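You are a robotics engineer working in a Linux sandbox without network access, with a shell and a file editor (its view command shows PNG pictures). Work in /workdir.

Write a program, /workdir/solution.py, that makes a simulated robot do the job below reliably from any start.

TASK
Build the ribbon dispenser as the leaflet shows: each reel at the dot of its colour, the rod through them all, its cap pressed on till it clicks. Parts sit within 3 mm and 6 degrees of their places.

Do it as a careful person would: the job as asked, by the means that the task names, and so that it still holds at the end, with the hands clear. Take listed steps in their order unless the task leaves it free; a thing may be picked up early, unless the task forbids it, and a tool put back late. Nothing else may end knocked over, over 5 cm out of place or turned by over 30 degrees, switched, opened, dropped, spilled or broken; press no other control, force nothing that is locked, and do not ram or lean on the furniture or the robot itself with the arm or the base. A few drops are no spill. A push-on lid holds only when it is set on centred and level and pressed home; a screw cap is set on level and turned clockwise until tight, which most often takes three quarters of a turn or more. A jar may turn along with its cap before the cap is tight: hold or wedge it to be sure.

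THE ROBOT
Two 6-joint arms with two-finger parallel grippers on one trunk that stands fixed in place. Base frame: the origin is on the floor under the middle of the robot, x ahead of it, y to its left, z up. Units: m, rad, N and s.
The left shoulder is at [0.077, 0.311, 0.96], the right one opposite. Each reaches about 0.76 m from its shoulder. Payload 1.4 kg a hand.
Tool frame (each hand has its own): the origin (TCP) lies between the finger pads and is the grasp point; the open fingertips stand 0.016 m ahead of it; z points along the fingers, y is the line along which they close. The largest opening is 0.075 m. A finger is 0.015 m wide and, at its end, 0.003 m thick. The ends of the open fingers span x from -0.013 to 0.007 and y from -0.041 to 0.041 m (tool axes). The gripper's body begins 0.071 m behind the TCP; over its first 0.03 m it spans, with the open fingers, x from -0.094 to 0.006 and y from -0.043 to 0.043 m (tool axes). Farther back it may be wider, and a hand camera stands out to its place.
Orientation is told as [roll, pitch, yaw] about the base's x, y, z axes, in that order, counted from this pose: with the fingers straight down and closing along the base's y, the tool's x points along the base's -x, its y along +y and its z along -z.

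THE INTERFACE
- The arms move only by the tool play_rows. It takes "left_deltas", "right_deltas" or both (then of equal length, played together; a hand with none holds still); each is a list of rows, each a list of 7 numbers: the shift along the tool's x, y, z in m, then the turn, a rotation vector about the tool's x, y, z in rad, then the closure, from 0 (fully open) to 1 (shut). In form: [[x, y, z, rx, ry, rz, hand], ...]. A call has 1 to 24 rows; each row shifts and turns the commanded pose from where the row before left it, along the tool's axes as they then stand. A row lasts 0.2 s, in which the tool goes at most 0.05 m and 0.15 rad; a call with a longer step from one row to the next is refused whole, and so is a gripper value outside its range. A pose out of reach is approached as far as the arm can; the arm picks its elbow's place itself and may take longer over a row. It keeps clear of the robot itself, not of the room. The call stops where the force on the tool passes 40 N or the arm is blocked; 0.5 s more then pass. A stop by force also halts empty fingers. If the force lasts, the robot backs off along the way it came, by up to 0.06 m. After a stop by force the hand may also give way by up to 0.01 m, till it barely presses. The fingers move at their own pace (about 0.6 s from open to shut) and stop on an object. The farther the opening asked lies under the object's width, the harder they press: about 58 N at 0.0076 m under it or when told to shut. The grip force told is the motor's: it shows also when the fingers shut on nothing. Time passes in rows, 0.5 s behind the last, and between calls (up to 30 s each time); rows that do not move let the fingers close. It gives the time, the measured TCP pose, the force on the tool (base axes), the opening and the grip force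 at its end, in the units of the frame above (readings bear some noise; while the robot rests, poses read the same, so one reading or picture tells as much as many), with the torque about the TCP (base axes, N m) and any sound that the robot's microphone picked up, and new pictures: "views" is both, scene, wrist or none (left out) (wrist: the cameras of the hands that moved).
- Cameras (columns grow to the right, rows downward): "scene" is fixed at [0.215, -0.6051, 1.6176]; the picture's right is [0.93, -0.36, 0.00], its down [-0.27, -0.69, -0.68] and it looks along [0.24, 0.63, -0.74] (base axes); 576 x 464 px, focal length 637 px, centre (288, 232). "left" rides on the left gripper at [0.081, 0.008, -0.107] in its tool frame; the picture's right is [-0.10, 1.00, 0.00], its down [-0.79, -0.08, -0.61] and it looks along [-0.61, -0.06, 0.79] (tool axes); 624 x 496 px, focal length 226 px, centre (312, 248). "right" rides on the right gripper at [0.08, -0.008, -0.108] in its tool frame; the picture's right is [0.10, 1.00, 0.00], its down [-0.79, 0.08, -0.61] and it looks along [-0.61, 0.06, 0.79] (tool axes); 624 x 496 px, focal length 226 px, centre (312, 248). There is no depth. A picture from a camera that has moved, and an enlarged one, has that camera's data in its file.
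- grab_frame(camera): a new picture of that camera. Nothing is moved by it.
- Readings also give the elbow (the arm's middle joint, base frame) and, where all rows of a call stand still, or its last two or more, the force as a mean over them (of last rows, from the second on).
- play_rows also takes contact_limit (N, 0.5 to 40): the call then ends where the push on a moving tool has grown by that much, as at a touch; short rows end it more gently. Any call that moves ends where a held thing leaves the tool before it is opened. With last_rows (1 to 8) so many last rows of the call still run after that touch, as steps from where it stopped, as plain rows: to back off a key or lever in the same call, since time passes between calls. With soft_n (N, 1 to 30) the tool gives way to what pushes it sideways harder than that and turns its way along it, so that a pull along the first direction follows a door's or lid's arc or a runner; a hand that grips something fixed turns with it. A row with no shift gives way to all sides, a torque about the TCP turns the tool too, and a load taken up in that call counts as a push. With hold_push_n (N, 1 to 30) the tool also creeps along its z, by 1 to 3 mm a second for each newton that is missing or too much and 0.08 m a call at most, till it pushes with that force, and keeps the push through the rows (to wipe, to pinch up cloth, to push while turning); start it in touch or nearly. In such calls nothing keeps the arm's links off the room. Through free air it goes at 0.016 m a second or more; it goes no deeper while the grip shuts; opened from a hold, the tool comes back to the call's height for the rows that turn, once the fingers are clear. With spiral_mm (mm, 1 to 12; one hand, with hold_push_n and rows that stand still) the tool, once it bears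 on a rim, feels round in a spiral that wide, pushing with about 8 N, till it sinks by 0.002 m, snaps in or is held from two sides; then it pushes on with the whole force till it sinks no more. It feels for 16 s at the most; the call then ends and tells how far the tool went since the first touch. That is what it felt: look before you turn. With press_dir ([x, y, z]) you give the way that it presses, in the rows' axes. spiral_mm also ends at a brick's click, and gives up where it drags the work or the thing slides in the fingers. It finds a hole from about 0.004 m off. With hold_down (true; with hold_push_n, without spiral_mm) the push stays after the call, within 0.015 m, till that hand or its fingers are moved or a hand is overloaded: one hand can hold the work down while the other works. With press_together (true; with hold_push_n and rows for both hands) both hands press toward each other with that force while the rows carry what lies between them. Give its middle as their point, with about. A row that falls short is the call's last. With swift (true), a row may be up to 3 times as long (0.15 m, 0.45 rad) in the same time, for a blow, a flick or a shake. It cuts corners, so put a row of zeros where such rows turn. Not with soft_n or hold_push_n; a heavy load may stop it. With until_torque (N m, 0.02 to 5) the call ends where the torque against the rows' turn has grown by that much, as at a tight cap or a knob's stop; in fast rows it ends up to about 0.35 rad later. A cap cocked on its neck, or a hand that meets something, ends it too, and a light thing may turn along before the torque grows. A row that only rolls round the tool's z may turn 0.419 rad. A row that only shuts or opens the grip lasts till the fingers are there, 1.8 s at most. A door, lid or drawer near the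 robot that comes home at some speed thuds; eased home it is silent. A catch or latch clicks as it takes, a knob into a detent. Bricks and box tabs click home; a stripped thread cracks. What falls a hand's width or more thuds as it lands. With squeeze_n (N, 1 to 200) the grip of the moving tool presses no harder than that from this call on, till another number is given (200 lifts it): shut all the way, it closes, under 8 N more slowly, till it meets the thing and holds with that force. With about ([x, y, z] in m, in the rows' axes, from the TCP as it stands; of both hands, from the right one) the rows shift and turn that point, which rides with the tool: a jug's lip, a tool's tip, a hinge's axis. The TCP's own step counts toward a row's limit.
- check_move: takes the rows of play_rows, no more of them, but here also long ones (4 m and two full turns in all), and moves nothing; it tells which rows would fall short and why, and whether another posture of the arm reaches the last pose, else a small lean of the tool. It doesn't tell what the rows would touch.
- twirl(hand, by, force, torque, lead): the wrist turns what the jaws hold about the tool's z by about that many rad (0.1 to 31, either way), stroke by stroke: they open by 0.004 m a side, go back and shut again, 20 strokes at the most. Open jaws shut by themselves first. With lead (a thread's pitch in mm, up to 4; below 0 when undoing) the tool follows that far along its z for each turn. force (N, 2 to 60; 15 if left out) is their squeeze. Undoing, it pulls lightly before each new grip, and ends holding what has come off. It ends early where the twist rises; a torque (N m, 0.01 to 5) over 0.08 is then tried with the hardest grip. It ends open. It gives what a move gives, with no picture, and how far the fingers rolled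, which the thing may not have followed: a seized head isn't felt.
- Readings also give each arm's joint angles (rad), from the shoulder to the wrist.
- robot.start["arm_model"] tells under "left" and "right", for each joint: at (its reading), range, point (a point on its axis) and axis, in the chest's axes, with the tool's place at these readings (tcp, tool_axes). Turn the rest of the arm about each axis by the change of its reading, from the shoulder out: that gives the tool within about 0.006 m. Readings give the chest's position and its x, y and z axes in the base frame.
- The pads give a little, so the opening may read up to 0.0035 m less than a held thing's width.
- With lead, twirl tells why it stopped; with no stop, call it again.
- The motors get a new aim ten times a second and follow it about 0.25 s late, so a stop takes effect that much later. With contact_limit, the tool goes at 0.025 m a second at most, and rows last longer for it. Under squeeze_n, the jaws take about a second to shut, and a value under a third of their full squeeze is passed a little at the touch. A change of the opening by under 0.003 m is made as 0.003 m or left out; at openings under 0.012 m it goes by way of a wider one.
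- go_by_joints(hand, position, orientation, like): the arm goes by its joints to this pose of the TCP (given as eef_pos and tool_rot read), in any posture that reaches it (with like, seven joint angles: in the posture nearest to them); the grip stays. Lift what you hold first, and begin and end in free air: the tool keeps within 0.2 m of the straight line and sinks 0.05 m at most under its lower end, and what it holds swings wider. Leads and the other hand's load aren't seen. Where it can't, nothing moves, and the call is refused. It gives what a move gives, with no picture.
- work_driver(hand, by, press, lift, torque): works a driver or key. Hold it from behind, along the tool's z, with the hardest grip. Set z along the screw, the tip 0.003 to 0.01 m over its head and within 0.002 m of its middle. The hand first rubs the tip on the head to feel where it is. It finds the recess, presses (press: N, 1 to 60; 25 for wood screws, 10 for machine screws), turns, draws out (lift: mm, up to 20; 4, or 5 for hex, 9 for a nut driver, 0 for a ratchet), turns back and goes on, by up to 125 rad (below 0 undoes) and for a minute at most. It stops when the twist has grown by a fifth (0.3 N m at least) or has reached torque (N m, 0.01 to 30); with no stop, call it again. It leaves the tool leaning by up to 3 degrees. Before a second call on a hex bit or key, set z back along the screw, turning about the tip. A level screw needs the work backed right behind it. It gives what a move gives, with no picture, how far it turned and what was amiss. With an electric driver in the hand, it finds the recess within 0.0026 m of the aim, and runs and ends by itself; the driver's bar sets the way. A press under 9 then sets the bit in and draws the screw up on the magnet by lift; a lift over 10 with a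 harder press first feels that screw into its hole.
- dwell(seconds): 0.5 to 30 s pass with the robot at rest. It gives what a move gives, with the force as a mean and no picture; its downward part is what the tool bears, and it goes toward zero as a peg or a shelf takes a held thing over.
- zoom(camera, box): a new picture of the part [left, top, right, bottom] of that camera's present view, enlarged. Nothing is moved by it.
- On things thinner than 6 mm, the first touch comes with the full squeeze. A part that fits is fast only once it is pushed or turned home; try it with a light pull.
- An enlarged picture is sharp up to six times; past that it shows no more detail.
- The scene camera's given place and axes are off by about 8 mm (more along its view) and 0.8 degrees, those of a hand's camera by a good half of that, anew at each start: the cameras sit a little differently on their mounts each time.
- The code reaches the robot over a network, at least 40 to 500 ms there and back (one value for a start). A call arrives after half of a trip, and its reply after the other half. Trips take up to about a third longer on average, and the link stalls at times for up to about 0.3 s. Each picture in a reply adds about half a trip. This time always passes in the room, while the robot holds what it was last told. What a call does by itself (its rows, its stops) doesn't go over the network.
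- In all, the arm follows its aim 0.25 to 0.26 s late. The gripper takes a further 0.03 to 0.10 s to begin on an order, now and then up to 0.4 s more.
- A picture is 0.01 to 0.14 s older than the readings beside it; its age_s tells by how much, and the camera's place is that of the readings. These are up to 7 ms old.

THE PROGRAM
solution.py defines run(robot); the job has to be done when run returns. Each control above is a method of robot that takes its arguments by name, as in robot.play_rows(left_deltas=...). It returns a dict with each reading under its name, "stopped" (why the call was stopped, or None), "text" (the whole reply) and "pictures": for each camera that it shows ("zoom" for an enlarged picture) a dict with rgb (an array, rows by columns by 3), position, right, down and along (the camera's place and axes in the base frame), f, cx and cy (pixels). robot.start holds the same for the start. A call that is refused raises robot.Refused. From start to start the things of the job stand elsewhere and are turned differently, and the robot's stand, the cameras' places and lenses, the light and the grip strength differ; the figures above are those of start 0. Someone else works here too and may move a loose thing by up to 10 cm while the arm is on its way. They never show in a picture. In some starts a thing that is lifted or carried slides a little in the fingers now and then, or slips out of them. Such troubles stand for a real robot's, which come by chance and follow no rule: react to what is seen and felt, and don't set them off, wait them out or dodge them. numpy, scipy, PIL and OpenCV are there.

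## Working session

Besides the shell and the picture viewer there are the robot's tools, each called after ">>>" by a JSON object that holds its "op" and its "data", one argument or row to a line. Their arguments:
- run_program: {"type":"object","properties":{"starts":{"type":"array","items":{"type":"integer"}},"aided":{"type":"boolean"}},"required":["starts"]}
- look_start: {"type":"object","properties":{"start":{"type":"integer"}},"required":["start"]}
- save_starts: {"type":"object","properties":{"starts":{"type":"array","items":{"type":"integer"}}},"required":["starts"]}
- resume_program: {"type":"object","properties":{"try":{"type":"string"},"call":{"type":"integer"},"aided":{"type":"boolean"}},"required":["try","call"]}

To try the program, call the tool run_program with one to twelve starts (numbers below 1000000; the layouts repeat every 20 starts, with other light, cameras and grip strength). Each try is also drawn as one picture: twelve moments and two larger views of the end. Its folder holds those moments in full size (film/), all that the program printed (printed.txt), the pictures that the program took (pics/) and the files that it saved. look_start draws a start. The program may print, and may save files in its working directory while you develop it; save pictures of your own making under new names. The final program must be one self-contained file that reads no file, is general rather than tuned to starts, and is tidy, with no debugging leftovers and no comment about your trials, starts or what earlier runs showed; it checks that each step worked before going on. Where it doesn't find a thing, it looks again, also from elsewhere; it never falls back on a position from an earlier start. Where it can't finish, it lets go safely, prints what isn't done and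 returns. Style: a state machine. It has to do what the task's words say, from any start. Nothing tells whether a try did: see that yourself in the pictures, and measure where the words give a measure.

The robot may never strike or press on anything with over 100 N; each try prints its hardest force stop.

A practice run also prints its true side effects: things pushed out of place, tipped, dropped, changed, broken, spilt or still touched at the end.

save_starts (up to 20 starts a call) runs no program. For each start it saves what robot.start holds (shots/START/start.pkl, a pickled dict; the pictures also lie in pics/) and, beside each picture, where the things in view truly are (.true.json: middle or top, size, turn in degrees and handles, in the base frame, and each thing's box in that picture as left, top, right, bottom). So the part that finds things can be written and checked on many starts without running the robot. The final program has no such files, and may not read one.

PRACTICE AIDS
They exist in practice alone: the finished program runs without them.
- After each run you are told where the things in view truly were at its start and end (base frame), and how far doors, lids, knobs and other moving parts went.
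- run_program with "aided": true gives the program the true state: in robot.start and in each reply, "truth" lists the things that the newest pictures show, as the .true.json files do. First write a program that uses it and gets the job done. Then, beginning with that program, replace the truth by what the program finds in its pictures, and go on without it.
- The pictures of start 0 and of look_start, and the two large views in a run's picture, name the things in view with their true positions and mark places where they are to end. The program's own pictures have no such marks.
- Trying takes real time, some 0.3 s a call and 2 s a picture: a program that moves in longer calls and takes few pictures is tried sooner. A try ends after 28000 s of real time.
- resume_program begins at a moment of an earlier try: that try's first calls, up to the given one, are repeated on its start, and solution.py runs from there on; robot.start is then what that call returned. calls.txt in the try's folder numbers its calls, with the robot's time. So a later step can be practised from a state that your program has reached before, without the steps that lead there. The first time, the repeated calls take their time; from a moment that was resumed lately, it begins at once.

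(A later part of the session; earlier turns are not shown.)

```bash
cd /workdir && cat src/y_job.py && cat src/h_carry.py
```

```text
# ---------------------------------------------------------------- the job

MOST_SETBACKS = 10  # in a row, with no part fitted between them
MOST_DRAGS, MOST_NUDGES = 14, 4


def seat_at(y):
    return pose((0, y, AXIS_HEIGHT))


def first_loose(parts, direction):
    """The loose part that comes first along this direction on the table."""
    return min((part for part in parts if part.status is Status.LOOSE), key=lambda part: part.frame[:2, 3] @ direction)


class Job:
    """The state machine. Each state is a method that returns the next state, or None at the end."""

    def __init__(self, robot):
        self.robot, self.bench = robot, Bench(robot)
        self.calibrated = self.centred = False
        self.setbacks = self.most_fitted = self.drags = self.nudges = 0

    def run(self):
        state = self.choose_step
        while state is not None:
            try:
                state = state()
            except (Setback, self.robot.Refused) as setback:
                print(f"Setback: {setback}.")
                self.setbacks += 1
                state = self.recover if self.setbacks <= MOST_SETBACKS else self.give_up

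    def choose_step(self):
        """Whatever is unknown or in the way comes first, then the leaflet's steps, each with its awkward parts last."""
        bench = self.bench
        fitted = bench.having(Status.FITTED)
        if len(fitted) > self.most_fitted:
            self.most_fitted, self.setbacks = len(fitted), 0
            for part in bench.having(Status.AWKWARD):
                part.status = Status.LOOSE
        if not self.calibrated:
            return self.calibrate
        if bench.cradle.status is Status.MISSING:
            return self.find_cradle
        if bench.having(Status.MISSING):
            return self.find_parts
        for part in bench.having(Status.LOOSE, Status.AWKWARD):
            if bench.on_cradle(part):
                return functools.partial(self.rearrange, part)
            if not stands(part.frame) and part is not bench.cap:
                part.status = Status.AWKWARD
        if not fitted and not CradleRoute(bench).arrived:
            return self.place_cradle
        for parts, step in ((bench.boards, self.fit_board), (bench.dividers, self.fit_divider),
                            (bench.reels, self.fit_reel), ([bench.rod], self.fit_rod), ([bench.cap], self.fit_cap)):
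            waiting = [part for part in parts if part not in fitted]
            if any(part.status is Status.LOOSE for part in waiting):
                return step
            if waiting:
                return functools.partial(self.rearrange, waiting[0])
        return self.finish if self.centred else self.centre_rod

    # -- finding things

    def calibrate(self):
        bench = self.bench
        bench.cradle.status = Status.MISSING
        for hand in bench.hands:
            hand.doubt_calibration()
            hand.park()
        for hand in (bench.right, bench.left):
            bench.other(hand).park()
            bench.calibrate(hand)
        self.calibrated = True
        return self.choose_step

    def find_cradle(self):
        bench, cradle = self.bench, self.bench.cradle
        hand = bench.hands[self.setbacks % 2]
        bench.other(hand).park()
        cradle.found(cradle.levelled(bench.discover_cradle(hand).frame))
        return self.choose_step

    def find_parts(self):
        """Looks for the missing parts in the seats they were meant for, and then on the table."""
        bench = self.bench
        for part in bench.having(Status.MISSING):
            if part.seat is not None and part is not bench.cap:
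                hand = bench.left if place(part.seat, part.focus)[1] > 0 else bench.right
                bench.face_seat(hand, part)
                if bench.glance(hand, part) is not None:
                    part.status = Status.FITTED
        if bench.having(Status.MISSING):
            bench.survey()
        return self.choose_step

    def rearrange(self, part):
        self.setbacks += 1
        if self.setbacks > MOST_SETBACKS:
            return self.give_up
        rearrange(self.bench, part)
        return self.choose_step

    # -- the steps of the leaflet

    def place_cradle(self):
        self.drags += 1
        if self.drags > MOST_DRAGS:
            return self.give_up
        drag_cradle(self.bench, *CradleRoute(self.bench).first_stroke())
        return self.choose_step

    def fit_plate(self, plates, places, order):
        """Slots the next loose plate into the first free place."""
        taken = [plate.seat[1, 3] for plate in plates if plate.status is Status.FITTED]
        plate = first_loose(plates, order)
        plate.seat = seat_at(next(y for y in places if y not in taken))
        slot_plate(self.bench, plate)
        return self.choose_step

    def fit_board(self):
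        return self.fit_plate(self.bench.boards, (BOARD_SLOT, -BOARD_SLOT), (0, -1))

    def fit_divider(self):
        return self.fit_plate(self.bench.dividers, PITCH * np.arange(-2, 3), (1, -0.3))

    def fit_reel(self):
        reels = self.bench.reels
        reel = first_loose(reels, (1, 0.3))
        reel.seat = seat_at(bay(reels.index(reel)))
        lay_reel(self.bench, reel)
        return self.choose_step

    def fit_rod(self):
        self.bench.rod.seat = ROD_SEAT
        thread_rod(self.bench)
        return self.choose_step

    def fit_cap(self):
        self.bench.cap.seat = CAP_SEAT
        fit_cap(self.bench)
        return self.choose_step

    def centre_rod(self):
        excess = rod_excess(self.bench)
        self.centred = abs(excess) < 1.5 * CENTRED
        if not self.centred:
            self.nudges += 1
            if self.nudges > MOST_NUDGES:
                return self.give_up
            nudge_rod(self.bench, excess)
        return self.choose_step

    # -- trouble and the end

    def recover(self):
        """Empties the hands and takes them clear of everything."""
        bench = self.bench
        for load in sorted(bench.loads, key=lambda load: load.thing.status is not Status.FITTED):
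            load.hand.rest()
            load.check()
            if load.thing.status is Status.FITTED:
                load.hand.relax()
                load.release(0.016)
                continue
            if load.thing in (bench.rod, bench.cap):
                draw_off(load)
            put_back(load)
        for hand in bench.hands:
            if hand.closure == 1:
                hand.set_opening(hand.opening + 0.014)
            hand.park()
        return self.choose_step

    def give_up(self):
        bench = self.bench
        for _ in range(3):
            with contextlib.suppress(Setback, self.robot.Refused):
                self.recover()
                break
        for load in list(bench.loads):
            with contextlib.suppress(Setback, self.robot.Refused):
                load.release(0.016, Status.MISSING)
        undone = [part.name for part in bench.parts if part.status is not Status.FITTED]
        print("Not done: " + (", ".join(undone) + " not fitted." if undone else "the rod is not centred."))

    def finish(self):
        """Checks once more that the plates and reels are in their seats, and takes the hands away."""
        bench = self.bench
        bench.face(bench.right, bench.cradle.frame[:3, 3] + AXIS_HEIGHT * Z)
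        for part in (*bench.boards, *bench.dividers, *bench.reels):
            bench.examine(bench.right, part)
        for hand in bench.hands:
            hand.park()
        print("The dispenser is built.")


# ---------------------------------------------------------------- taking and carrying

IN_HAND = (0.004, 0.0003, 0.004, 0.005, 0.08, 0.005)  # the spread of a flat thing's pose between the fingers
HALF_TURN = upright(0, 0, 0, np.pi)
PITCHES = sorted(np.arange(-0.2, 0.9, 0.05), key=lambda pitch: abs(pitch - 0.11))


def fingertips_at(point, *angles):
    """The tool's pose with its fingertips at the point."""
    return pose(point, tool_axes(*angles)) @ pose((0, 0, -0.016))


def clears_table(tool, opening):
    """Whether the gripper stays above the table, with a margin that grows from the fingertips back."""
    points = gripper_points(opening)
    return np.all(place(tool, points)[:, 2] > TABLE + 0.07 * (0.016 - points[:, 2]))


def has_room(hand, tool, rise, opening, bodies):
    """Whether the arm reaches this pose and the way up from it, and the gripper touches nothing there."""
    return (clears_table(tool, opening) and hand.leeway(tool) > 0.03 and hand.leeway(shifted(tool, rise * Z)) > 0.03
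            and gap(place(tool, gripper_points(opening)), bodies) > 0.003)


def rolled(angle):
    """A turn about a part's axis that tips the hand on it away from the robot."""
    return pose(axes=rotation(-Y * angle))


def plan_face_grip(bench, thing, height, opening, rolls=(0.0,)):
    """A hand, its pose in the thing's frame and the thing's roll, to carry it to its seat by its faces."""
    others, goal = bench.loose_bodies(thing), bench.seat_of(thing)
    for pitch, hand, turn in itertools.product(PITCHES, bench.nearest_hands(thing), (np.eye(4), HALF_TURN)):
        grip = fingertips_at(Z * height, 0.0, pitch)
        if stands(thing.frame) and has_room(hand, thing.frame @ turn @ grip, 0.035, opening, bench.bodies(thing)):
            for roll in map(rolled, rolls):
                if has_room(hand, goal @ roll @ grip, 0.06, 0.01, others):
                    thing.frame = thing.frame @ turn
                    return hand, grip, roll
    raise thing.awkward()


class Load:
    """A thing in a hand. Held is its pose in the tool frame."""

    def __init__(self, bench, hand, thing, width):
        self.bench, self.hand, self.thing, self.width = bench, hand, thing, width
        self.held = None
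        self.pickup = None  # the tool's pose when it took hold

    @property
    def frame(self):
        return self.hand.tool @ self.held

    def tool_for(self, frame):
        return frame @ inverse(self.held)

    def approach(self, grip, opening):
        """Brings the open fingers just above the thing, and tells how far they are from the grip."""
        hand, thing = self.hand, self.thing
        rise = Z * (place(thing.frame, thing.shape.bounds)[:, 2].max() + 0.028 - (thing.frame @ grip)[2, 3])
        self.bench.other(hand).give_way(thing.frame @ grip)
        hand.set_opening(opening)
        hand.travel(shifted(thing.frame @ grip, rise))
        return rise

    def grasp(self, grip, rise):
        """Lowers the fingers round the thing and grips it. Close to the table they first feel for its height."""
        hand, thing, opening = self.hand, self.thing, self.hand.opening
        hand.move(shifted(thing.frame @ grip, rise), 0.01)
        hand.settle(shifted(thing.frame @ grip, rise), 0.002, tries=3)
        resting = thing.levelled(thing.frame)
        if thing.status is not Status.FITTED and not clears_table(shifted(resting @ grip, -0.006 * Z), opening):
            error = hand.feel_table(thing.frame @ grip)
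            note("felt", mm(error), "seen", mm(thing.frame[2, 3] - resting[2, 3]))
            if error > 0.011:
                raise thing.lost("is not between the fingers")
            thing.frame = shifted(thing.frame, Z * (resting[2, 3] + error - thing.frame[2, 3]))
        for tries_left in (2, 1, 0):
            hand.move(thing.frame @ grip, 0.008)
            hand.settle(thing.frame @ grip, (0.002, 0.002, 0.0015), tries=3)
            self.pickup = hand.tool
            if hand.grip(self.width, thing.squeeze):
                break
            on_holder = hand.opening > self.width
            note("bad grip", hand.opening)
            hand.set_opening(opening)
            if not (on_holder and tries_left):
                raise thing.lost("is not between the fingers")
            thing.frame = shifted(thing.frame, 0.002 * Z)
        offset = difference(inverse(self.pickup) @ thing.frame, inverse(grip))
        note("taken", mm(offset), mm(difference(hand.tool, self.pickup)), hand.opening)
        self.held = shifted(inverse(grip), offset[:3] * (1, 0, 1))
        self.bench.loads.append(self)

    def take(self, grip, opening):
        """Looks at a loose thing from just above it, grips it and lifts it off its holder."""
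        rise = self.approach(grip, opening)
        self.bench.confirm(self.hand, self.thing)
        self.grasp(grip, rise)
        self.thing.status = Status.HELD
        self.hand.move(shifted(self.hand.tool, 0.015 * Z), 0.005)
        self.check()

    def carry(self, frame):
        """Takes the load to this pose, above everything on the table."""
        self.hand.travel(self.tool_for(frame), place(inverse(self.hand.tool), self.corners))
        self.check()

    def check(self):
        if not self.hand.holds(self.width):
            self.bench.loads.remove(self)
            self.thing.frame = self.frame
            raise self.thing.lost("has slipped out of the fingers")

    @property
    def corners(self):
        return place(self.frame, np.vstack(self.thing.shape.corners))

    def sight_cradle(self):
        """Measures where the cradle is as this hand's camera sees it."""
        view, self.bench.cradle.frame = self.bench.close_view(self.hand, self.corners, [(self.thing.shape, self.frame)])
        return view

    def side_view(self):
        """A view of the load from the other hand, brought in line with the cradle."""
        bench = self.bench
        view, cradle = bench.close_view(bench.other(self.hand), self.corners, [(self.thing.shape, self.frame)])
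        view.register(cradle, bench.cradle.frame)
        return view

    def measure(self, views, spread, pivots=(0.0,)):
        """Finds how the load sits in the fingers, in which it may have pivoted, and tells whether it was seen."""
        bench, shape = self.bench, self.thing.shape
        guesses = (self.hand.tool @ pose(axes=rotation(Y * pivot)) @ self.held for pivot in pivots)
        sighting = max((locate(shape, guess, spread, views, bench.bodies(), 0.01) for guess in guesses),
                       key=lambda sighting: sighting.score)
        note("measure", round(sighting.score, 2), sighting.count, mm(difference(sighting.frame, self.frame)))
        if sighting.score < 0.7: keep("measure")
        for view in views: show("load", view, [(bench.cradle.shape, bench.cradle.frame), (shape, sighting.frame)], bench.bodies(bench.cradle))
        if sighting.score > SURE:
            self.held = inverse(self.hand.tool) @ sighting.frame
        return sighting.score > SURE

    def release(self, spare, status=Status.FITTED):
        """Lets go of the load and draws the fingers out."""
        hand = self.hand
        self.thing.frame, self.thing.status = self.frame, status
        hand.set_opening(min(FULL_OPENING, self.width + spare))
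        self.bench.loads.remove(self)
        hand.move(shifted(hand.tool, 0.035 * Z), 0.01)

    def set_down(self, tool):
        """Lowers the load at this pose of the tool until it touches the table, and lets go of it."""
        hand, spot = self.hand, tool @ self.held
        self.bench.other(hand).give_way(tool)
        self.carry(shifted(spot, 0.015 * Z))
        hand.move(shifted(tool, -0.008 * Z), 0.003, free=False)
        note("touch", mm(difference(self.frame, spot)))
        hand.settle(shifted(tool, Z * (self.frame[2, 3] - spot[2, 3] + 0.0005)), 0.0015, self.held[:3, 3])
        note("let go", mm(difference(self.frame, spot)))
        self.release(0.014, Status.MISSING)


# ---------------------------------------------------------------- putting things right

LEANS = (0.62, -0.62, 0.55, -0.55, 0.69, -0.69, 0.3, -0.3, 0.0)


def free_spots(bench, hand, thing, rest):
    """Poses like this one at places where the table is bare, those in the hand's easiest reach first."""
    homes = np.array([part.home[:2, 3] for part in bench.parts])
    (near, right), (far, left) = homes.min(0) - (0.02, 0.06), homes.max(0) + (0.0, 0.06)
    handy = (0.36, 0.0 if thing is bench.rod else 0.22 * hand.outward)
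    points = thing.shape.points[::5] @ rest[:3, :3].T
    bodies, holders = bench.bodies(), bench.holders()
    clearance = 0.035 if thing is bench.cap else 0.015  # the cap is gripped lower than the holders' tops
    for x, y in sorted(itertools.product(np.arange(near, far, 0.02), np.arange(right, left, 0.02)),
                       key=lambda spot: np.hypot(*np.subtract(spot, handy)))[:400]:
        middle = (x, y, rest[2, 3])
        if gap(points + middle, holders) > clearance and gap(points + middle, bodies) > 0.03:
            yield pose(middle, rest[:3, :3])


def put_back(load):
    """Sets a load down near where the parts were laid out, in the way it was picked up."""
    bench, hand = load.bench, load.hand
    held = inverse(load.pickup) @ load.thing.frame
    for spot in free_spots(bench, hand, load.thing, load.thing.levelled(load.thing.frame)):
        if has_room(hand, spot @ inverse(held), 0.04, load.width + 0.014, bench.bodies()):
            return load.set_down(spot @ inverse(held))
    return load.set_down(load.pickup)


def loose_grips(bench, thing):
    """The width by which a thing is moved or set upright, and the tool's poses for that in its frame."""
    low, high = thing.shape.bounds
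    if thing is bench.rod:
        return 2 * ROD_RADIUS, [fingertips_at(-0.005 * Z, side * np.pi / 2, pitch)
                                for pitch in PITCHES[:9] for side in (1, -1)]
    if stands(thing.frame):
        point = Z * max(high[2] - 0.018, low[2] + 0.006)
        return high[1] - low[1], [fingertips_at(point, yaw, pitch) for pitch in PITCHES for yaw in (0, np.pi)]
    return high[0] - low[0], edge_grips(thing, 0.0 if is_round(bench, thing) else high[2] - 0.014, np.pi / 2)


def edge_grips(thing, height, yaw):
    """The tool's poses round the edges of a thing that lies on its face, at this height of its own."""
    level, grips = rotation(-X * np.sign(thing.frame[2, 1]) * np.pi / 2), []
    for lean, turn in itertools.product(LEANS, (0.0, np.pi)):
        axes = level @ tool_axes(yaw - turn, lean)
        depth = (thing.shape.bounds[1][1] - 0.004) / np.cos(lean) - 0.016
        grips.append(pose(height * Z + depth * axes[:, 2], axes))
    return grips


def is_round(bench, thing):
    return thing is bench.cap or thing in bench.reels


def wanted_rests(bench, thing):
    """How a thing may be set down, best first. The last resorts get it only part of the way."""
    usual = thing.lies[thing is bench.rod][0]
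    fallen = not stands(thing.frame)
    tilts = (0.0, 0.1, -0.1, 0.2, -0.2, 0.35, -0.35) if fallen and is_round(bench, thing) else (0.0,)
    turns = (0.0,) if thing in (bench.rod, bench.cap) else (0.0, np.pi)
    rests = [nudged(usual @ pose(axes=rotation(X * tilt)), (0, 0, 0, 0, 0, turn + yaw))
             for yaw in (0.0, 0.4, -0.4, 1.4, -1.4) for turn in turns for tilt in tilts]
    flat = thing.lies[1][0] @ (HALF_TURN if thing.frame[2, 1] < 0 else np.eye(4))
    return rests + [nudged(flat, (0, 0, 0, 0, 0, turn)) for turn in (0.0, np.pi) if fallen]


def plan_rearranging(bench, thing, grips, opening):
    """A hand, its grip, the thing's frame to which that refers, and the tool's pose at the new spot, or None."""
    bodies = bench.bodies(thing)
    others = bench.bodies(thing, bench.cradle) if bench.on_cradle(thing) else bodies
    rolls = np.arange(12) * np.pi / 6 if is_round(bench, thing) and not stands(thing.frame) else (0.0,)
    frames = [thing.frame @ rolled(roll) for roll in rolls]
    picks = {hand: [(grip, frame) for grip in grips for frame in frames
                    if has_room(hand, thing.levelled(frame) @ grip, 0.04, opening, others)] for hand in bench.hands}
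    for rest, hand in itertools.product(wanted_rests(bench, thing), bench.nearest_hands(thing)):
        choices = [(grip, frame) for grip, frame in picks[hand] if clears_table(rest @ grip, opening)]
        for spot in itertools.islice(free_spots(bench, hand, thing, rest), 25 if choices else 0):
            for grip, frame in choices:
                if has_room(hand, spot @ grip, 0.04, opening, bodies):
                    return hand, grip, frame, spot @ grip
    return None


def remedies(bench, thing):
    """What to move, by which width and with which grips: the thing, else its neighbours, else it by its ends."""
    def distance(part):
        return gap(place(thing.frame, thing.shape.points), [(part.shape, part.frame)])

    crowd = [part for part in bench.having(Status.LOOSE) if part is not thing and distance(part) < 0.03]
    for part in (thing, *sorted(crowd, key=distance)):
        yield part, *loose_grips(bench, part)
    if not stands(thing.frame) and not is_round(bench, thing):
        low, high = thing.shape.bounds
        yield thing, high[2] - low[2], edge_grips(thing, (low[2] + high[2]) / 2, 0.0)


def rearrange(bench, thing):
    """Works toward getting a thing that has fallen over, or lies askew or out of reach, to where it can be taken."""
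    for part, width, grips in remedies(bench, thing):
        opening = min(FULL_OPENING, width + 0.02)
        plan = plan_rearranging(bench, part, grips, opening)
        if plan is not None:
            hand, grip, part.frame, goal = plan
            note("rearrange", part.name, width, hand.side, mm(part.frame[:3, 3]), "to", mm(goal[:3, 3]), (part.frame @ grip)[:3, 2], goal[:3, 2])
            load = Load(bench, hand, part, width)
            load.take(grip, opening)
            return load.set_down(goal)
    raise thing.lost("cannot be picked up where it lies")
```

View /workdir/runs/063_start84/film.png

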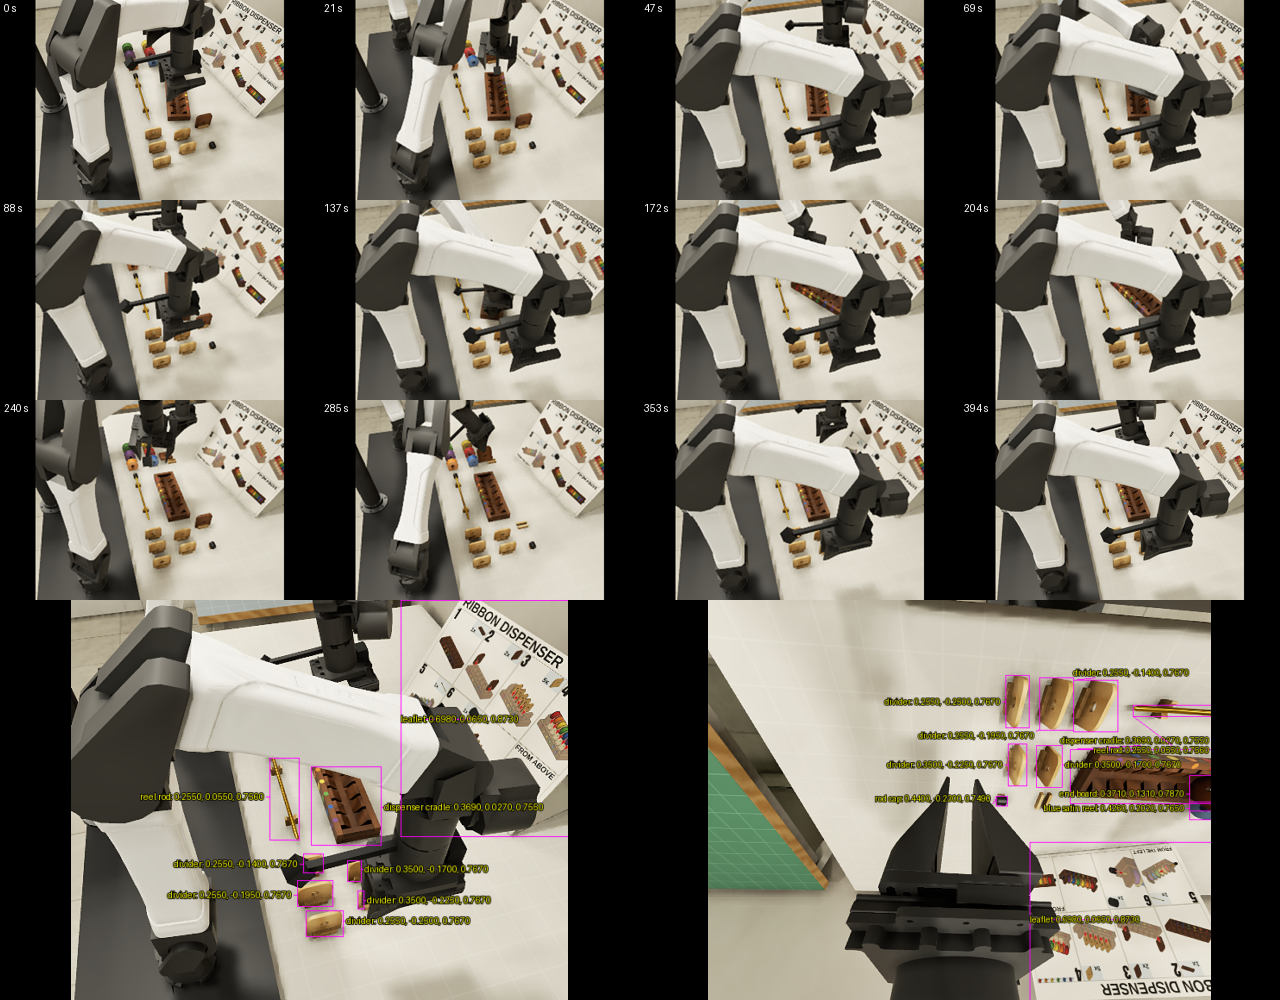

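```bash
cd /workdir && cat nt.sh && ls runs/063_start84 && cat runs/063_start84/printed.txt | head -40; ./nt.sh 063_start84 . 90
```

```text
#!/bin/bash
# nt.sh RUN [from-pattern] [lines]
grep -v "^\[[0-9]*\] \(left\|right\) \|sink\|STATE\|close view\|  low \|hover\|\] in \|     left\|     right\|force\|offset\|cap at\|rod at" runs/$1/notes.txt | sed 's/np.float64//g' | cut -c1-170 | sed -n "/${2:-.}/,\$p" | head -${3:-30}
calls.txt
film
film.png
notes.txt
ov001_end_board.jpg
ov002_load.jpg
ov003_load.jpg
ov004_blue_reel.jpg
ov005_survey.jpg
ov006_red_reel.jpg
ov007_survey.jpg
pics
printed.txt
solution.py
state_find_parts_202.pkl
state_find_parts_226.pkl
state_find_parts_235.pkl
state_rearrange_185.pkl
state_rearrange_210.pkl
state_rearrange_234.pkl
state_recover_234.pkl
state_stop.pkl
resume 062_start84 rearrange_150 0.0026
rearrange 234 the end board cannot be picked up where it lies
stopped at fit_divider 237
[150] cradle off [ 2.  -0.1  0.3  0.4  4.5 10.9]
[150] ===== fit_board 0
[154] inspect end board 0.94 126 [ 3.3  0.8 -0.4 -2.7  1.5  4.7]
[160] taken [ 2.1 -0.6  0.2  1.3  2.6 -0.5] [-0.2 -1.1 -0.2 -3.6  1.7 -3.1] 0.008
[168] measure 0.94 202 [ 1.5 -0.   0.3 -3.9 -7.2  2.8]
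[185] ===== rearrange 52
[185] rearrange blue reel 0.024 left [332.1 213.2 764.5] to [411.1 177.5 786.9] [ 0.1  0.  -1. ] [ 0.1  0.  -1. ]
[190] inspect blue reel 0.91 169 [ 4.5  0.5 -2.7 -3.1 -0.1 -9.3]
[195] taken [ 0.7 -0.2  0.3 -1.4 -3.6  1.3] [-1.7  0.8 -2.9 -1.  -0.1  1.9] 0.0239
[200] touch [-0.2  0.1 -5.2  0.9 -4.8 -0.6]
[200] let go [-0.2  0.1 -5.2  0.9 -4.8 -0.6]
[202] ===== find_parts 83
[210] candidates blue reel [((0.76), 3, 413.0, 179.0, 764.0), ((0.77), 3, 413.0, 179.0, 764.0)]
[210] found blue reel [((0.77), 3)] [412.7 179.2 764.5] 1 [-0. -0.  1.]
[210] ===== rearrange 93
[210] rearrange red reel 0.024 left [330.2 275.6 764.5] to [411.1 337.5 786.9] [ 0.1  0.  -1. ] [ 0.1  0.  -1. ]
[214] inspect red reel 0.88 178 [ 3.8  1.6 -1.9  2.5 -0.   2.9]
[219] taken [ 0.7  0.4 -0.  -0.7  1.3 -0.4] [ 0.3  0.5 -0.1  0.1 -2.  -0. ] 0.0239
[224] touch [ 0.2  0.4 -2.   2.  -1.  -0.1]
[224] let go [ 0.2  0.4 -2.   2.  -1.  -0.1]
[226] ===== find_parts 123
[234] candidates red reel [((0.7), 3, 410.0, 337.0, 764.0), ((0.69), 3, 410.0, 337.0, 764.0), ((0.69), 3, 410.0, 337.0, 764.0), ((0.7), 3, 410.0, 337.0, 764.0), ((0.69), 
[234] found red reel [((0.7), 3)] [410.2 336.8 764.5] 0 [-0.  0.  1.]
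[234] ===== rearrange 135
[234] SETBACK the end board cannot be picked up where it lies
[234] ===== recover 137
[235] ===== find_parts 141
```

```bash
cd /workdir && cat src/f_bench.py
```

```text
# ---------------------------------------------------------------- the bench

# Spreads of poses along a thing's own axes: standing on the table, fallen over on it, fitted in the cradle,
# and that of the cradle in a close view.
STANDING = (0.008, 0.008, 0.0012, 0.008, 0.008, 0.15)
FALLEN = (0.008, 0.003, 0.008, 0.06, 0.15, 0.06)
SEATED = (0.002, 0.003, 0.002, 0.04, 0.03, 0.03)
ON_TABLE = (0.005, 0.005, 0.004, 0.01, 0.012, 0.03)
SAG = 0.003  # how much the height of the table seems to change with the arm's posture
# Where the cameras are aimed, round after round: how far beyond the cradle, and how far to the left.
SURVEY_ROUNDS = (
    ((-0.18, 0.14), (-0.18, 0.3), (-0.07, 0.27), (-0.07, 0.15),
     (-0.18, -0.1), (-0.18, -0.26), (-0.07, -0.24), (-0.07, -0.11)),
    ((-0.25, -0.2), (-0.13, -0.33), (-0.25, 0.24), (-0.13, 0.38)),
    ((0.03, 0.36), (0.06, 0.1), (-0.22, 0.02), (0.06, -0.07), (0.03, -0.32)),
)
CRADLE_SEARCH = ((0.48, 0.03), (0.38, 0.0), (0.6, 0.0), (0.48, 0.15), (0.48, -0.12))
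HEIGHT_ERRORS = (0.0, 0.025, -0.025)  # of a camera whose arm is not yet calibrated
ENOUGH_LESSONS = 6

Status = enum.Enum("Status", "MISSING LOOSE AWKWARD HELD FITTED")


def lie(height, tip=0.0, turn=np.pi, step=np.pi / 12):
    """The poses at x = y = 0, heading by heading, of a thing that rests at this height, tipped about its x axis."""
    return [pose((0, 0, TABLE + height), rotation(Z * yaw) @ rotation(X * tip))
            for yaw in np.arange(0, turn - 1e-6, step)]


def plate_lies(thickness):
    flat = [lie(height + thickness / 2, np.pi / 2, 2 * np.pi) for height in (0.0, CRADLE_FOOT + WALL_TOP)]
    return [lie(HOLE_HEIGHT), *flat]


def stands(frame):
    return frame[2, 2] > 0.7


def resting_spread(frame):
    return STANDING if stands(frame) else FALLEN


class Thing:
    """A part of the kit. Its lies are the ways in which it can rest, the usual one first."""

    def __init__(self, name, shape, lies, sure=SURE, play=0.005, squeeze=200, focus=(0, 0, 0)):
        self.name, self.shape, self.lies = name, shape, lies
        self.sure = sure  # the score that tells it from its look-alikes, such as the leaflet's print
        self.play = play  # how far it may lie from its seat along the rod
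        self.squeeze = squeeze  # the hardest grip that it takes
        self.focus = focus  # the point to look at once it is fitted
        self.status = Status.MISSING
        self.frame = None  # where it was last known to be loose
        self.home = None  # where it was first seen, and where its holder stays
        self.seat = None  # the pose in the cradle that it has or is meant for

    def found(self, frame):
        self.frame, self.status = frame, Status.LOOSE
        self.home = frame if self.home is None else self.home

    def lost(self, why):
        self.status = Status.MISSING
        return Setback(f"the {self.name} {why}")

    def awkward(self):
        self.status = Status.AWKWARD
        return Setback(f"no hand can take the {self.name} as it lies")

    def levelled(self, frame):
        nearest = min((rests[0] for rests in self.lies), key=lambda rest: np.linalg.norm(rest[2] - frame[2]))
        return levelled(frame, nearest)


class Bench:
    """What is known of the things on the table, and the ways to find out more."""

    def __init__(self, robot):
        self.left, self.right = self.hands = Hand(robot, "left"), Hand(robot, "right")
        board = plate_shape("brown", BOARD_HEIGHT, BOARD_THICKNESS, 0.0052)
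        divider = plate_shape("tan", DIVIDER_HEIGHT, DIVIDER_THICKNESS, 0.0067)
        reel_lies = [lie(REEL_RADIUS), lie(REEL_WIDTH / 2, np.pi / 2, step=np.pi)]
        rod_lies = [lie(*how, 2 * np.pi, np.pi / 45) for how in ((ROD_REST_HEIGHT, 0.0), (0.0072, 0.0255))]
        cap_lies = [lie(CAP_RADIUS), *(lie(CAP_LENGTH / 2, tip, step=np.pi) for tip in (np.pi / 2, -np.pi / 2))]
        self.cradle = Thing("cradle", cradle_shape(), [lie(CRADLE_FOOT, 0.0, 2 * np.pi, np.pi / 18)])
        self.boards = [Thing("end board", board, plate_lies(BOARD_THICKNESS)) for _ in range(2)]
        self.dividers = [Thing("divider", divider, plate_lies(DIVIDER_THICKNESS)) for _ in range(5)]
        self.reels = [Thing(colour + " reel", reel_shape(colour), reel_lies, squeeze=25) for colour in REEL_COLOURS]
        self.rod = Thing("rod", rod_shape(), rod_lies, play=0.012, focus=ROD_HALF_LENGTH * Y)
        self.cap = Thing("cap", cap_shape(), cap_lies, sure=0.82, play=0.008)
        self.parts = [self.rod, *self.reels, *self.boards, *self.dividers, self.cap]
        self.loads = []

    def other(self, hand):
        return self.right if hand is self.left else self.left

    def nearest_hands(self, thing):
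        return self.hands if thing.frame[1, 3] > 0 else self.hands[::-1]

    def having(self, *statuses):
        return [part for part in self.parts if part.status in statuses]

    def seat_of(self, part):
        return self.cradle.frame @ part.seat

    def loose_bodies(self, *without):
        return [(part.shape, part.frame) for part in self.having(Status.LOOSE, Status.AWKWARD) if part not in without]

    def bodies(self, *without):
        """The shapes and poses of the things whose places are known."""
        cradle = [] if self.cradle in without else [(self.cradle.shape, self.cradle.frame)]
        fitted = [(part.shape, self.seat_of(part)) for part in self.having(Status.FITTED) if part not in without]
        return cradle + fitted + self.loose_bodies(*without)

    def on_cradle(self, thing):
        near = gap(thing.frame[None, :3, 3], [(self.cradle.shape, self.cradle.frame)]) < 0.02
        return near and not stands(thing.frame) and thing.frame[2, 3] > TABLE + WALL_TOP

    def holders(self):
        """The places that parts have left, where their holders stand."""
        return [(part.shape, part.home) for part in self.parts if part.home is not None and (
            part.status is not Status.LOOSE or np.linalg.norm(difference(part.frame, part.home)[:2]) > 0.015)]

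    # -- the cradle

    def laden_cradle(self):
        """The cradle's shape with the parts that are in it."""
        shape = copy.copy(self.cradle.shape)
        shape.riders = [(part.shape, part.seat) for part in self.having(Status.FITTED)]
        return shape

    def discover_cradle(self, hand):
        """Searches the table for the cradle, from one place after another."""
        shape, spread = self.laden_cradle(), [0.02] * 3 + [0.06, 0.06, 0.2]
        if shape.riders:  # of its wood, only the wall between the dots is sure to show
            shape.inside = np.array(lattice((-0.039, -0.033, 2), (-3 * PITCH, 3 * PITCH, 7), (0.014, 0.027, 2)))
        last = [] if self.cradle.frame is None else [self.cradle.frame[:2, 3] - (0.04, 0.0)]
        for x, y in (*last, *CRADLE_SEARCH):
            vantage = hand.vantage(np.array([x, y, TABLE]), 0.38, -0.3 * hand.outward)
            if vantage is not None:
                hand.travel(vantage)
                view, sightings = hand.look(), []
                for error in HEIGHT_ERRORS if hand.lessons < ENOUGH_LESSONS else (0.0,):
                    rests = [shifted(rest, error * Z) for rest in self.cradle.lies[0]]
                    sightings += itertools.islice(search(shape, rests, spread, view, []), 1)
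                note("discover", [(round(s.score, 2), s.count, *mm(s.frame[:3, 3])) for s in sightings])
                if sightings:
                    return max(sightings, key=lambda sighting: sighting.score)
        raise Setback("the cradle is not to be seen")

    def overview(self, hand):
        """A whole view, from which the hand also learns if the cradle shows where it is believed to be."""
        view, frame = hand.look(), self.cradle.frame
        sighting = locate(self.laden_cradle(), frame, [0.01] * 3 + [0.04] * 3, [view], self.loose_bodies(), 0.02)
        if sighting.count > 150:
            hand.learn(sighting, frame)
        note(hand.side, round(sighting.score, 2), mm(difference(sighting.frame, frame)), hand.lessons)
        view.frame = hand.tool @ hand.mount
        return view

    def calibrate(self, hand):
        """Learns the errors of the arm's readings from views of the cradle."""
        cradle, sighting = self.cradle, self.discover_cradle(hand)
        if cradle.status is Status.MISSING:
            cradle.found(cradle.levelled(sighting.frame))
        hand.learn(sighting, cradle.frame)
        views = ((0.30, -0.3, 0.0, 0.0), (0.24, 0.4, 0.1, 0.0), (0.26, -1.2, 0.3, 0.0), (0.23, 0.0, 0.6, 0.0),
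                 (0.30, -0.3, 0.1, -0.5), (0.22, -0.8, 0.0, 0.3), (0.21, 0.0, 0.1, 0.0))
        mounted = False
        for distance, yaw, pitch, roll in views:
            vantage = hand.vantage(cradle.frame[:3, 3] + 0.02 * Z, distance, yaw * hand.outward, pitch,
                                   roll * hand.outward)
            if vantage is not None:
                hand.travel(vantage)
                mounted = mounted or hand.learn_mount()
                self.overview(hand)
        note(hand.lessons, mm(hand.errors), mm(np.sqrt(np.diag(hand.doubt))))
        if not mounted or hand.lessons < ENOUGH_LESSONS:
            raise Setback(f"the views of the {hand.side} hand do not agree")

    def close_view(self, hand, points, loads=(), reach=0.012):
        """An enlarged view of the points and the cradle near them, and the cradle's pose as it shows there."""
        cradle = self.cradle
        along = place(inverse(cradle.frame), points)[:, 1].mean()
        along = np.clip(along, 0.09 - CRADLE_HALF_LENGTH, CRADLE_HALF_LENGTH - 0.09)
        near = place(cradle.frame, lattice((-0.045, 0.045, 2), (along - 0.07, along + 0.07, 2), (0, 0.03, 2)))
        other, others = self.other(hand), [*self.loose_bodies(), *loads]
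        for span in (reach, 0.03):
            view = hand.look(np.r_[near, points])
            view.blinds += [(gripper_shape(other.opening, 0.005), inverse(view.frame) @ other.tool)]
            sighting = locate(self.laden_cradle(), cradle.frame, ON_TABLE, [view], others, span)
            if np.linalg.norm(difference(sighting.frame, cradle.frame)[:3]) > 0.012:
                sighting = locate(self.laden_cradle(), sighting.frame, ON_TABLE, [view], others, 0.008)
            note("close view", hand.side, round(sighting.score, 2), sighting.count, mm(difference(sighting.frame, cradle.frame)))
            if sighting.score > SURE:
                return view, sighting.frame
            keep("close")
            show("bad", view, [(cradle.shape, sighting.frame)], [*self.bodies(cradle), *loads])
            hand.rest()
        raise cradle.lost("is not where it was")

    # -- single things

    def face(self, hand, point, yaw=0.0, distance=0.22, pitch=0.2, slant=0.3):
        """Takes the hand to where its camera sees the point. Yaw is counted toward the hand's own side."""
        vantage = hand.vantage(point, distance, yaw * hand.outward, pitch, slant=slant)
        if vantage is None:
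            raise Setback(f"the {hand.side} hand cannot get a view")
        self.other(hand).give_way(vantage)
        hand.travel(vantage)

    def face_seat(self, hand, part, yaw=0.0):
        self.face(hand, place(self.seat_of(part), part.focus), yaw)

    def watch(self, hand, point, yaw=-1.2, distance=0.42, pitch=0.35, slant=0.5):
        """Posts the hand, clear of the other, where its camera sees that one's work."""
        vantage = hand.vantage(point, distance, yaw * hand.outward, pitch, slant=slant)
        if vantage is None:
            raise Setback(f"the {hand.side} hand cannot get a view")
        hand.open_wide()
        hand.travel(vantage)

    def confirm(self, hand, thing, reach=0.012):
        """Makes sure by a close look that a loose thing is where it was last seen, and gives the view."""
        box = place(thing.frame, list(itertools.product(*np.transpose(thing.shape.bounds) + (-reach, reach))))
        view, others = hand.look(box), self.bodies(thing)
        spread = resting_spread(thing.frame) + np.r_[SAG * np.abs(thing.frame[2, :3]), 0, 0, 0]
        sighting = locate(thing.shape, thing.levelled(thing.frame), spread, [view], others, reach)
        note("inspect", thing.name, round(sighting.score, 2), sighting.count, mm(difference(sighting.frame, thing.frame)))
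        if sighting.score < 0.7: keep("inspect")
        show(thing.name.replace(" ", "_"), view, [(thing.shape, sighting.frame)], others)
        if sighting.score < SURE or sighting.count < 30:
            raise thing.lost("is not where it was")
        thing.frame = sighting.frame
        return view

    def seat_view(self, hand, part):
        """A close view of a part's seat, by which the cradle's pose is measured anew."""
        round_it = place(self.seat_of(part) @ pose(part.focus), lattice(*[(-0.03, 0.03, 2)] * 3))
        view, self.cradle.frame = self.close_view(hand, round_it)
        return view

    def glance(self, hand, part):
        """How far a part lies from its seat, in the cradle's axes, or None unless it is seen there."""
        view = self.seat_view(hand, part)
        sighting = locate(part.shape, self.seat_of(part), SEATED, [view], self.bodies(part), 0.8 * part.play)
        offset = difference(inverse(self.cradle.frame) @ sighting.frame, part.seat)
        note("   offset", part.name, round(sighting.score, 2), sighting.count, mm(offset))
        if sighting.score > SURE and sighting.count > 15 and np.linalg.norm(offset[:3] / (0.005, part.play, 0.006)) < 1:
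            return offset
        keep("offset")
        show("unseated", view, [(part.shape, self.seat_of(part))], self.bodies(part))
        return None

    def examine(self, hand, part):
        """Makes sure that a part sits in its seat, by looks from elsewhere if need be, and gives its offset."""
        for yaw in (None, 0.0, -0.7):
            if yaw is not None:
                self.face_seat(hand, part, yaw)
            offset = self.glance(hand, part)
            if offset is not None:
                return offset
        part.frame = self.seat_of(part)
        raise part.lost("does not sit right")

    # -- the whole table

    def pick_out(self, views, thorough):
        """Gives the missing parts the places on which most views agree. A thorough search is for all their lies."""
        missing = self.having(Status.MISSING)
        for shape in dict.fromkeys(part.shape for part in missing):
            if shape is self.cap.shape and self.rod.status is Status.MISSING:
                continue  # the rod's head looks like the cap
            alike = [part for part in missing if part.shape is shape]
            others, candidates = self.bodies(), []
            for view in views:
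                agreed = best_apart(shape, candidates, others, max(0.75, alike[0].sure))
                for rests in alike[0].lies[:None if thorough else 1] * (len(agreed) < len(alike)):
                    spread, known = resting_spread(rests[0]), others + agreed
                    candidates += [corroborate(shape, rests[0], spread, sighting, views, known)
                                   for sighting in search(shape, rests, spread, view, known, 4 + 2 * len(alike))]
            note("candidates", alike[0].name, [(round(c.score, 2), int(c.count), *mm(c.frame[:3, 3]).round().tolist()) for c in candidates]) if thorough else None
            for part, (_, frame) in zip(alike, best_apart(shape, candidates, others, alike[0].sure)):
                part.found(frame)
                note("found", part.name, [(round(c.score, 2), int(c.count)) for c in candidates if c.frame is frame], mm(frame[:3, 3]), round(np.degrees(heading(frame))), frame[2, :3])
        show("survey", views[-1], self.bodies())

    def survey(self):
        """Looks over the table, first round where the missing parts last were, until all of them are found."""
        nearby = [[part.frame[:2, 3] + step for step in ((-0.08, -0.05), (-0.08, 0.05), (0.0, 0.0))]
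                  for part in self.having(Status.MISSING) if part.frame is not None]
        rounds = [[(self.cradle.frame[0, 3] + ahead, y) for ahead, y in spots] for spots in SURVEY_ROUNDS]
        views = []
        for spots in nearby + rounds:
            thorough = bool(nearby or views)
            for x, y in spots:
                hand, other = self.hands if y > 0 else self.hands[::-1]
                vantage = hand.vantage(np.array([max(x, 0.24), y, TABLE]), 0.28)
                if vantage is not None:
                    other.give_way(vantage)
                    hand.travel(vantage)
                    hand.open_wide()
                    views.append(self.overview(hand))
            self.pick_out(views, thorough)
            if not self.having(Status.MISSING):
                return
        raise Setback("not to be seen: " + ", ".join(part.name for part in self.having(Status.MISSING)))
```

```bash
cd /workdir && cat src/c_parts.py src/i_plates.py; tail -5 runs/063_start84/notes.txt
```

```text
# ---------------------------------------------------------------- the parts of the kit
# Every part has its y axis along the rod and its origin on the rod's line, except the cradle,
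# whose origin is under its middle. In the cradle, y points to the red end and -x to the dots.

TABLE = 0.74
REEL_COLOURS = ("red", "orange", "yellow", "green", "blue", "purple")
CRADLE_HALF_LENGTH, CRADLE_HALF_WIDTH = 0.1215, 0.042
CRADLE_FOOT = 0.002  # the rounded lower edge, which the pictures don't show
WALL_TOP, FLOOR_TOP = 0.028, 0.012
PITCH = 0.0344
BOARD_SLOT = 0.1047
HOLE_HEIGHT = 0.0287
AXIS_HEIGHT = FLOOR_TOP + HOLE_HEIGHT
BOARD_HEIGHT, BOARD_THICKNESS = 0.066, 0.009
DIVIDER_HEIGHT, DIVIDER_THICKNESS = 0.054, 0.006
REEL_RADIUS, REEL_WIDTH = 0.0245, 0.024
ROD_HALF_LENGTH, ROD_RADIUS, ROD_REST_HEIGHT = 0.127, 0.004, 0.016
HEAD_LENGTH, HEAD_RADIUS = 0.020, 0.010
CAP_LENGTH, CAP_RADIUS = 0.020, 0.009


def bay(index):
    return (2.5 - index) * PITCH


def cradle_shape():
    shape = Shape("brown", lattice((-0.027, 0.034, 4), (-0.113, 0.113, 12), (0.008, 0.027, 2)))
    length, width, top = CRADLE_HALF_LENGTH, CRADLE_HALF_WIDTH - 0.0001, WALL_TOP - 0.0004
    inner_length, inner_width = length - 0.0117, 0.0295
    shape.prism([(-width, 0.0003), (width, 0.0003), (width, top), (-width, top)],
                -length, length, 0.004, solid=False)
    shape.box((-width, width), (-length, length), (0, FLOOR_TOP))
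    for side in (-1, 1):
        shape.box((side * inner_width, side * width), (-length, length), (0, top))
        shape.box((-width, width), (side * inner_length, side * length), (0, top))
        shape.edge((side * inner_width, -inner_length, top), (side * inner_width, inner_length, top),
                   (Z, -side * X), 0.006, FINE)
        shape.edge((-inner_width, side * inner_length, top), (inner_width, side * inner_length, top),
                   (Z, -side * Y), 0.004, FINE)
    block = [(0.0066, FLOOR_TOP), (0.031, FLOOR_TOP - 0.001), (0.031, top + 0.0003), (0.0224, top + 0.0003)]
    for y, colour in zip(map(bay, range(6)), REEL_COLOURS):
        shape.marks.append((colour, lattice((-0.0385, -0.0335, 3), (y - 0.002, y + 0.002, 2), (WALL_TOP, WALL_TOP, 1))))
        shape.circle(np.array([-0.036, y, WALL_TOP + 0.0004]), Z, 0.005)
        shape.circle(np.array([-0.0425, y, 0.015]), -X, 0.008)
        for outline in (block, [(-x, z) for x, z in block[::-1]]):
            shape.prism(outline, y - 0.0138, y + 0.0138, 0.006, FINE)
    return shape


def plate_shape(colour, height, thickness, hole, corner=0.012):
    half, bottom, top = 0.029, -HOLE_HEIGHT, height - HOLE_HEIGHT
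    shape = Shape(colour, lattice((-0.023, 0.023, 4), (0, 0, 1), (bottom + 0.014, top - 0.005, 5)))
    right = [(half - 0.0012, bottom), (half, bottom + 0.0012)]
    right += [(half - corner + corner * np.cos(a), top - corner + corner * np.sin(a))
              for a in np.linspace(0, np.pi / 2, 5)]
    shape.prism(right + [(-x, z) for x, z in right[::-1]], -thickness / 2, thickness / 2)
    for side in (-1, 1):
        shape.circle(side * Y * thickness / 2, side * Y, hole, 10)
    return shape


def reel_shape(colour):
    shape = Shape(colour, [(x, y, z) for x, z in round_outline(0.018, 10) for y in (-0.008, 0, 0.008)])
    half = REEL_WIDTH / 2
    for side in (-1, 1):
        shape.prism(round_outline(REEL_RADIUS, 32), *sorted((side * half, side * (half - 0.0012))))
        shape.circle(side * Y * half, side * Y, 0.0089)
    shape.prism(round_outline(REEL_RADIUS - 0.002, 32), -half + 0.0012, half - 0.0012, kind=ROUND)
    return shape


def rod_shape():
    """The head is at +y."""
    shape = Shape("brass", lattice((0, 0, 1), (-0.12, 0.105, 30), (0, 0, 1)))
    shape.marks.append(("black", lattice((-0.004, 0.004, 2), (0.114, 0.122, 2), (0, 0, 1))))
    end, neck = ROD_HALF_LENGTH, ROD_HALF_LENGTH - HEAD_LENGTH
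    shape.lathe([(-end, 0.0015), (0.0053 - end, ROD_RADIUS), (neck, ROD_RADIUS)], 16, 0.0025)
    shape.lathe([(neck, HEAD_RADIUS), (end - 0.0016, HEAD_RADIUS), (end, HEAD_RADIUS - 0.0016)], 20, 0.0015)
    return shape


def cap_shape():
    """The opening is at +y."""
    shape = Shape("black", lattice((-0.005, 0.005, 3), (-0.007, 0.007, 3), (-0.004, 0.004, 2)))
    end = CAP_LENGTH / 2
    shape.lathe([(-end, CAP_RADIUS - 0.002), (0.002 - end, CAP_RADIUS), (end - 0.001, CAP_RADIUS),
                 (end, CAP_RADIUS - 0.001)], 20, 0.001)
    return shape


@functools.cache
def gripper_points(opening):
    """Points on the fingers, the gripper's body and the camera, in the tool frame."""
    depths = np.linspace(0.016, -0.066, 18)
    far, thick = (np.interp(-depths, (-0.016, -0.004, 0.011, 0.04, 0.066), values) for values in (
        (-0.005, -0.016, -0.026, -0.047, -0.085), (0.003, 0.005, 0.007, 0.019, 0.030)))
    fingers = [(x, side * (opening / 2 + y), z) for z, back, width in zip(depths, far, thick)
               for x in np.linspace(back, 0.006, 4) for y in (0, width) for side in (-1, 1)]
    return np.array(fingers + lattice((-0.094, 0.008, 6), (-0.05, 0.05, 6), (-0.071, -0.11, 2))
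                    + lattice((-0.08, -0.008, 3), (-0.036, 0.036, 3), (-0.14, -0.22, 3))
                    + lattice((0.06, 0.115, 4), (-0.032, 0.032, 4), (-0.088, -0.145, 3)))


def gripper_shape(opening, margin=0.002):
    """The fingers and the gripper's body in the tool frame, as a blind for the cameras."""
    shape = Shape("black")
    for side in (-1, 1):
        sections = [(0.016 + margin, -0.008, 0.003), (-0.008, -0.022, 0.007),
                    (-0.035, -0.048, 0.019), (-0.066, -0.094, 0.030)]
        for pair in zip(sections, sections[1:]):
            shape.hull([(x, side * (opening / 2 + y), z) for z, far, thick in pair
                        for x in (far - margin, 0.007 + margin) for y in (-margin / 2, thick + margin)])
    shape.box((-0.094, 0.010), (-0.055, 0.055), (-0.062, -0.14))
    return shape


def finger_outline(opening):
    """The edges of the fingers as their own camera sees them."""
    shape = Shape("black")
    for side in (-1, 1):
        line = [(-0.0382, 0, -0.03), (-0.0158, 0, 0.004), (-0.0048, 0, 0.016), (0.0057, 0, 0.016),
                (0.0057, 0.0027, 0.016), (0.006, 0.0072, -0.0111), (0.006, 0.0193, -0.04)]
        line = [(x, side * (opening / 2 + y), z) for x, y, z in line]
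        for start, end in zip(line, line[1:]):
            shape.edge(start, end, (X, X), 0.0015)
    return shape


# ---------------------------------------------------------------- plates and reels

SLOT_DEPTH = WALL_TOP - FLOOR_TOP
TILT = 0.14
# Where the plate's lower corner is aimed from try to try: across the cradle, and along it toward the hand.
SLOT_AIMS = ((1, 0), (1, 1), (3, 2), (0, 0), (1, -1.5), (3, 1), (0, 2.5), (4, 0), (2, 3), (2, -3))
REEL_ROLLS = (0.0, 0.1, -0.1, 0.2, -0.2, 0.3, -0.3)
BAY_AIMS = (0, 0, 1.5, -1.5, 3, -3)


def push_into_slot(load, across, along):
    """Feels for the slot with one corner, leans that on the wall, sets the plate upright and pushes it home."""
    hand, slot = load.hand, load.bench.seat_of(load.thing)
    corner = load.thing.shape.bounds[0] * (1, 0, 1)

    def poised(across, along, depth, tilt):
        return load.tool_for(slot @ pose(corner + (across, along, SLOT_DEPTH - depth)) @ rolled(tilt) @ pose(-corner))

    def sink(*where):
        hand.move(poised(*where), 0.004, free=False)
        load.check()
        note("   sink", mm(where[:3]), mm(place(inverse(slot) @ load.frame, corner) - corner), mm(rotation_vector((inverse(slot) @ load.frame)[:3, :3])).round(), hand.force)

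    def depth(point):
        return SLOT_DEPTH + corner[2] - place(inverse(slot) @ load.frame, point)[2]

    hand.move(poised(across, along, -0.004, TILT), 0.008)
    hand.settle(poised(across, along, -0.004, TILT), (0.0015, 0.0008, 0.003), place(load.held, corner))
    note("   hover", mm(place(inverse(slot) @ load.frame, corner) - corner))
    for aside in (0.0, 0.003, -0.003):
        sink(across, along + aside * hand.outward, 0.008, TILT)
        if depth(corner) > 0.004:
            along = place(inverse(slot) @ load.frame, corner)[1]
            sink(-0.004, along, 0.009, TILT)
            sink(-0.004, along, 0.014, 0.0)
            if depth(corner * Z) > 0.004:
                sink(0, along, SLOT_DEPTH + 0.009, 0.0)
            break
    if depth(corner * Z) > SLOT_DEPTH - 0.003:
        return True
    sink(0, 0, -0.012, TILT)
    return False


def slot_plate(bench, plate):
    """Takes a board or divider to its slot, where the other hand's camera measures how it is held."""
    low, high = plate.shape.bounds
    width = high[1] - low[1]
    hand, grip, _ = plan_face_grip(bench, plate, high[2] - 0.018, width + 0.02)
    load = Load(bench, hand, plate, width)
    load.take(grip, width + 0.02)
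    above = bench.seat_of(plate) @ pose((SLOT_DEPTH + 0.022) * Z) @ rolled(TILT)
    if hand.outward * (hand.tool[1, 3] - above[1, 3]) < 0:
        load.carry(shifted(above, 0.04 * Z))
    bench.watch(bench.other(hand), place(bench.seat_of(plate), 0.015 * Z))
    load.carry(above)
    for aim in np.array(SLOT_AIMS) * (1, hand.outward) / 1000:
        own = load.sight_cradle()
        load.measure([load.side_view(), own], IN_HAND)
        if push_into_slot(load, *aim):
            hand.relax()
            load.release(0.01)
            return bench.examine(hand, plate)
    raise Setback(f"the {plate.name} does not go into its slot")


def lay_reel(bench, reel):
    """Lowers a reel between its plates as far as the fingers can follow, and lets it settle."""
    depth = 0.009
    hand, grip, roll = plan_face_grip(bench, reel, REEL_RADIUS - depth, REEL_WIDTH + 0.02, REEL_ROLLS)
    load = Load(bench, hand, reel, REEL_WIDTH)
    plate_top = FLOOR_TOP + (BOARD_HEIGHT if abs(reel.seat[1, 3]) > 2 * PITCH else DIVIDER_HEIGHT) - AXIS_HEIGHT
    lowest = plate_top - REEL_RADIUS + depth + 0.003

    def poised(along, height):
        return bench.seat_of(reel) @ pose((0, along, height)) @ roll

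    def height():
        return (inverse(bench.seat_of(reel)) @ load.frame)[2, 3]

    load.take(grip, REEL_WIDTH + 0.02)
    bench.other(hand).give_way(poised(0, 0))
    load.carry(poised(0, plate_top + REEL_RADIUS + 0.014))
    for along in np.array(BAY_AIMS) / 1000:
        load.sight_cradle()
        hover = min(plate_top + REEL_RADIUS + 0.002, height())
        hand.move(load.tool_for(poised(along, hover)), 0.008)
        hand.settle(load.tool_for(poised(along, hover)), (0.003, 0.0008, 0.004), load.held[:3, 3])
        note("   hover", mm(difference(load.frame, poised(0, 0))))
        for level in np.linspace(hover, lowest, int((hover - lowest) / 0.011) + 2)[1:]:
            hand.move(load.tool_for(poised(along * (level > plate_top), level)), 0.006, free=False)
            load.check()
            note("   low", mm(difference(load.frame, poised(0, 0))), mm(level), hand.force)
            if height() > level + 0.007:
                break
        if height() < lowest + 0.007:
            load.release(0.006)
            return bench.examine(hand, reel)
        hand.move(load.tool_for(poised(0, height() + 0.007)), 0.006, free=False)
    raise Setback(f"the {reel.name} does not go into its bay")
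[235] ===== find_parts 141
[235] STATE find_parts_235
[237] close view left 0.95 672 [ 1.1 -1.7 -1.2 -4.3  5.  -4.5]
[237]    offset end board 0.94 69 [ -1.3   0.3  -0.8  -0.2 -10.2  -2. ]
[237] STATE stop
```

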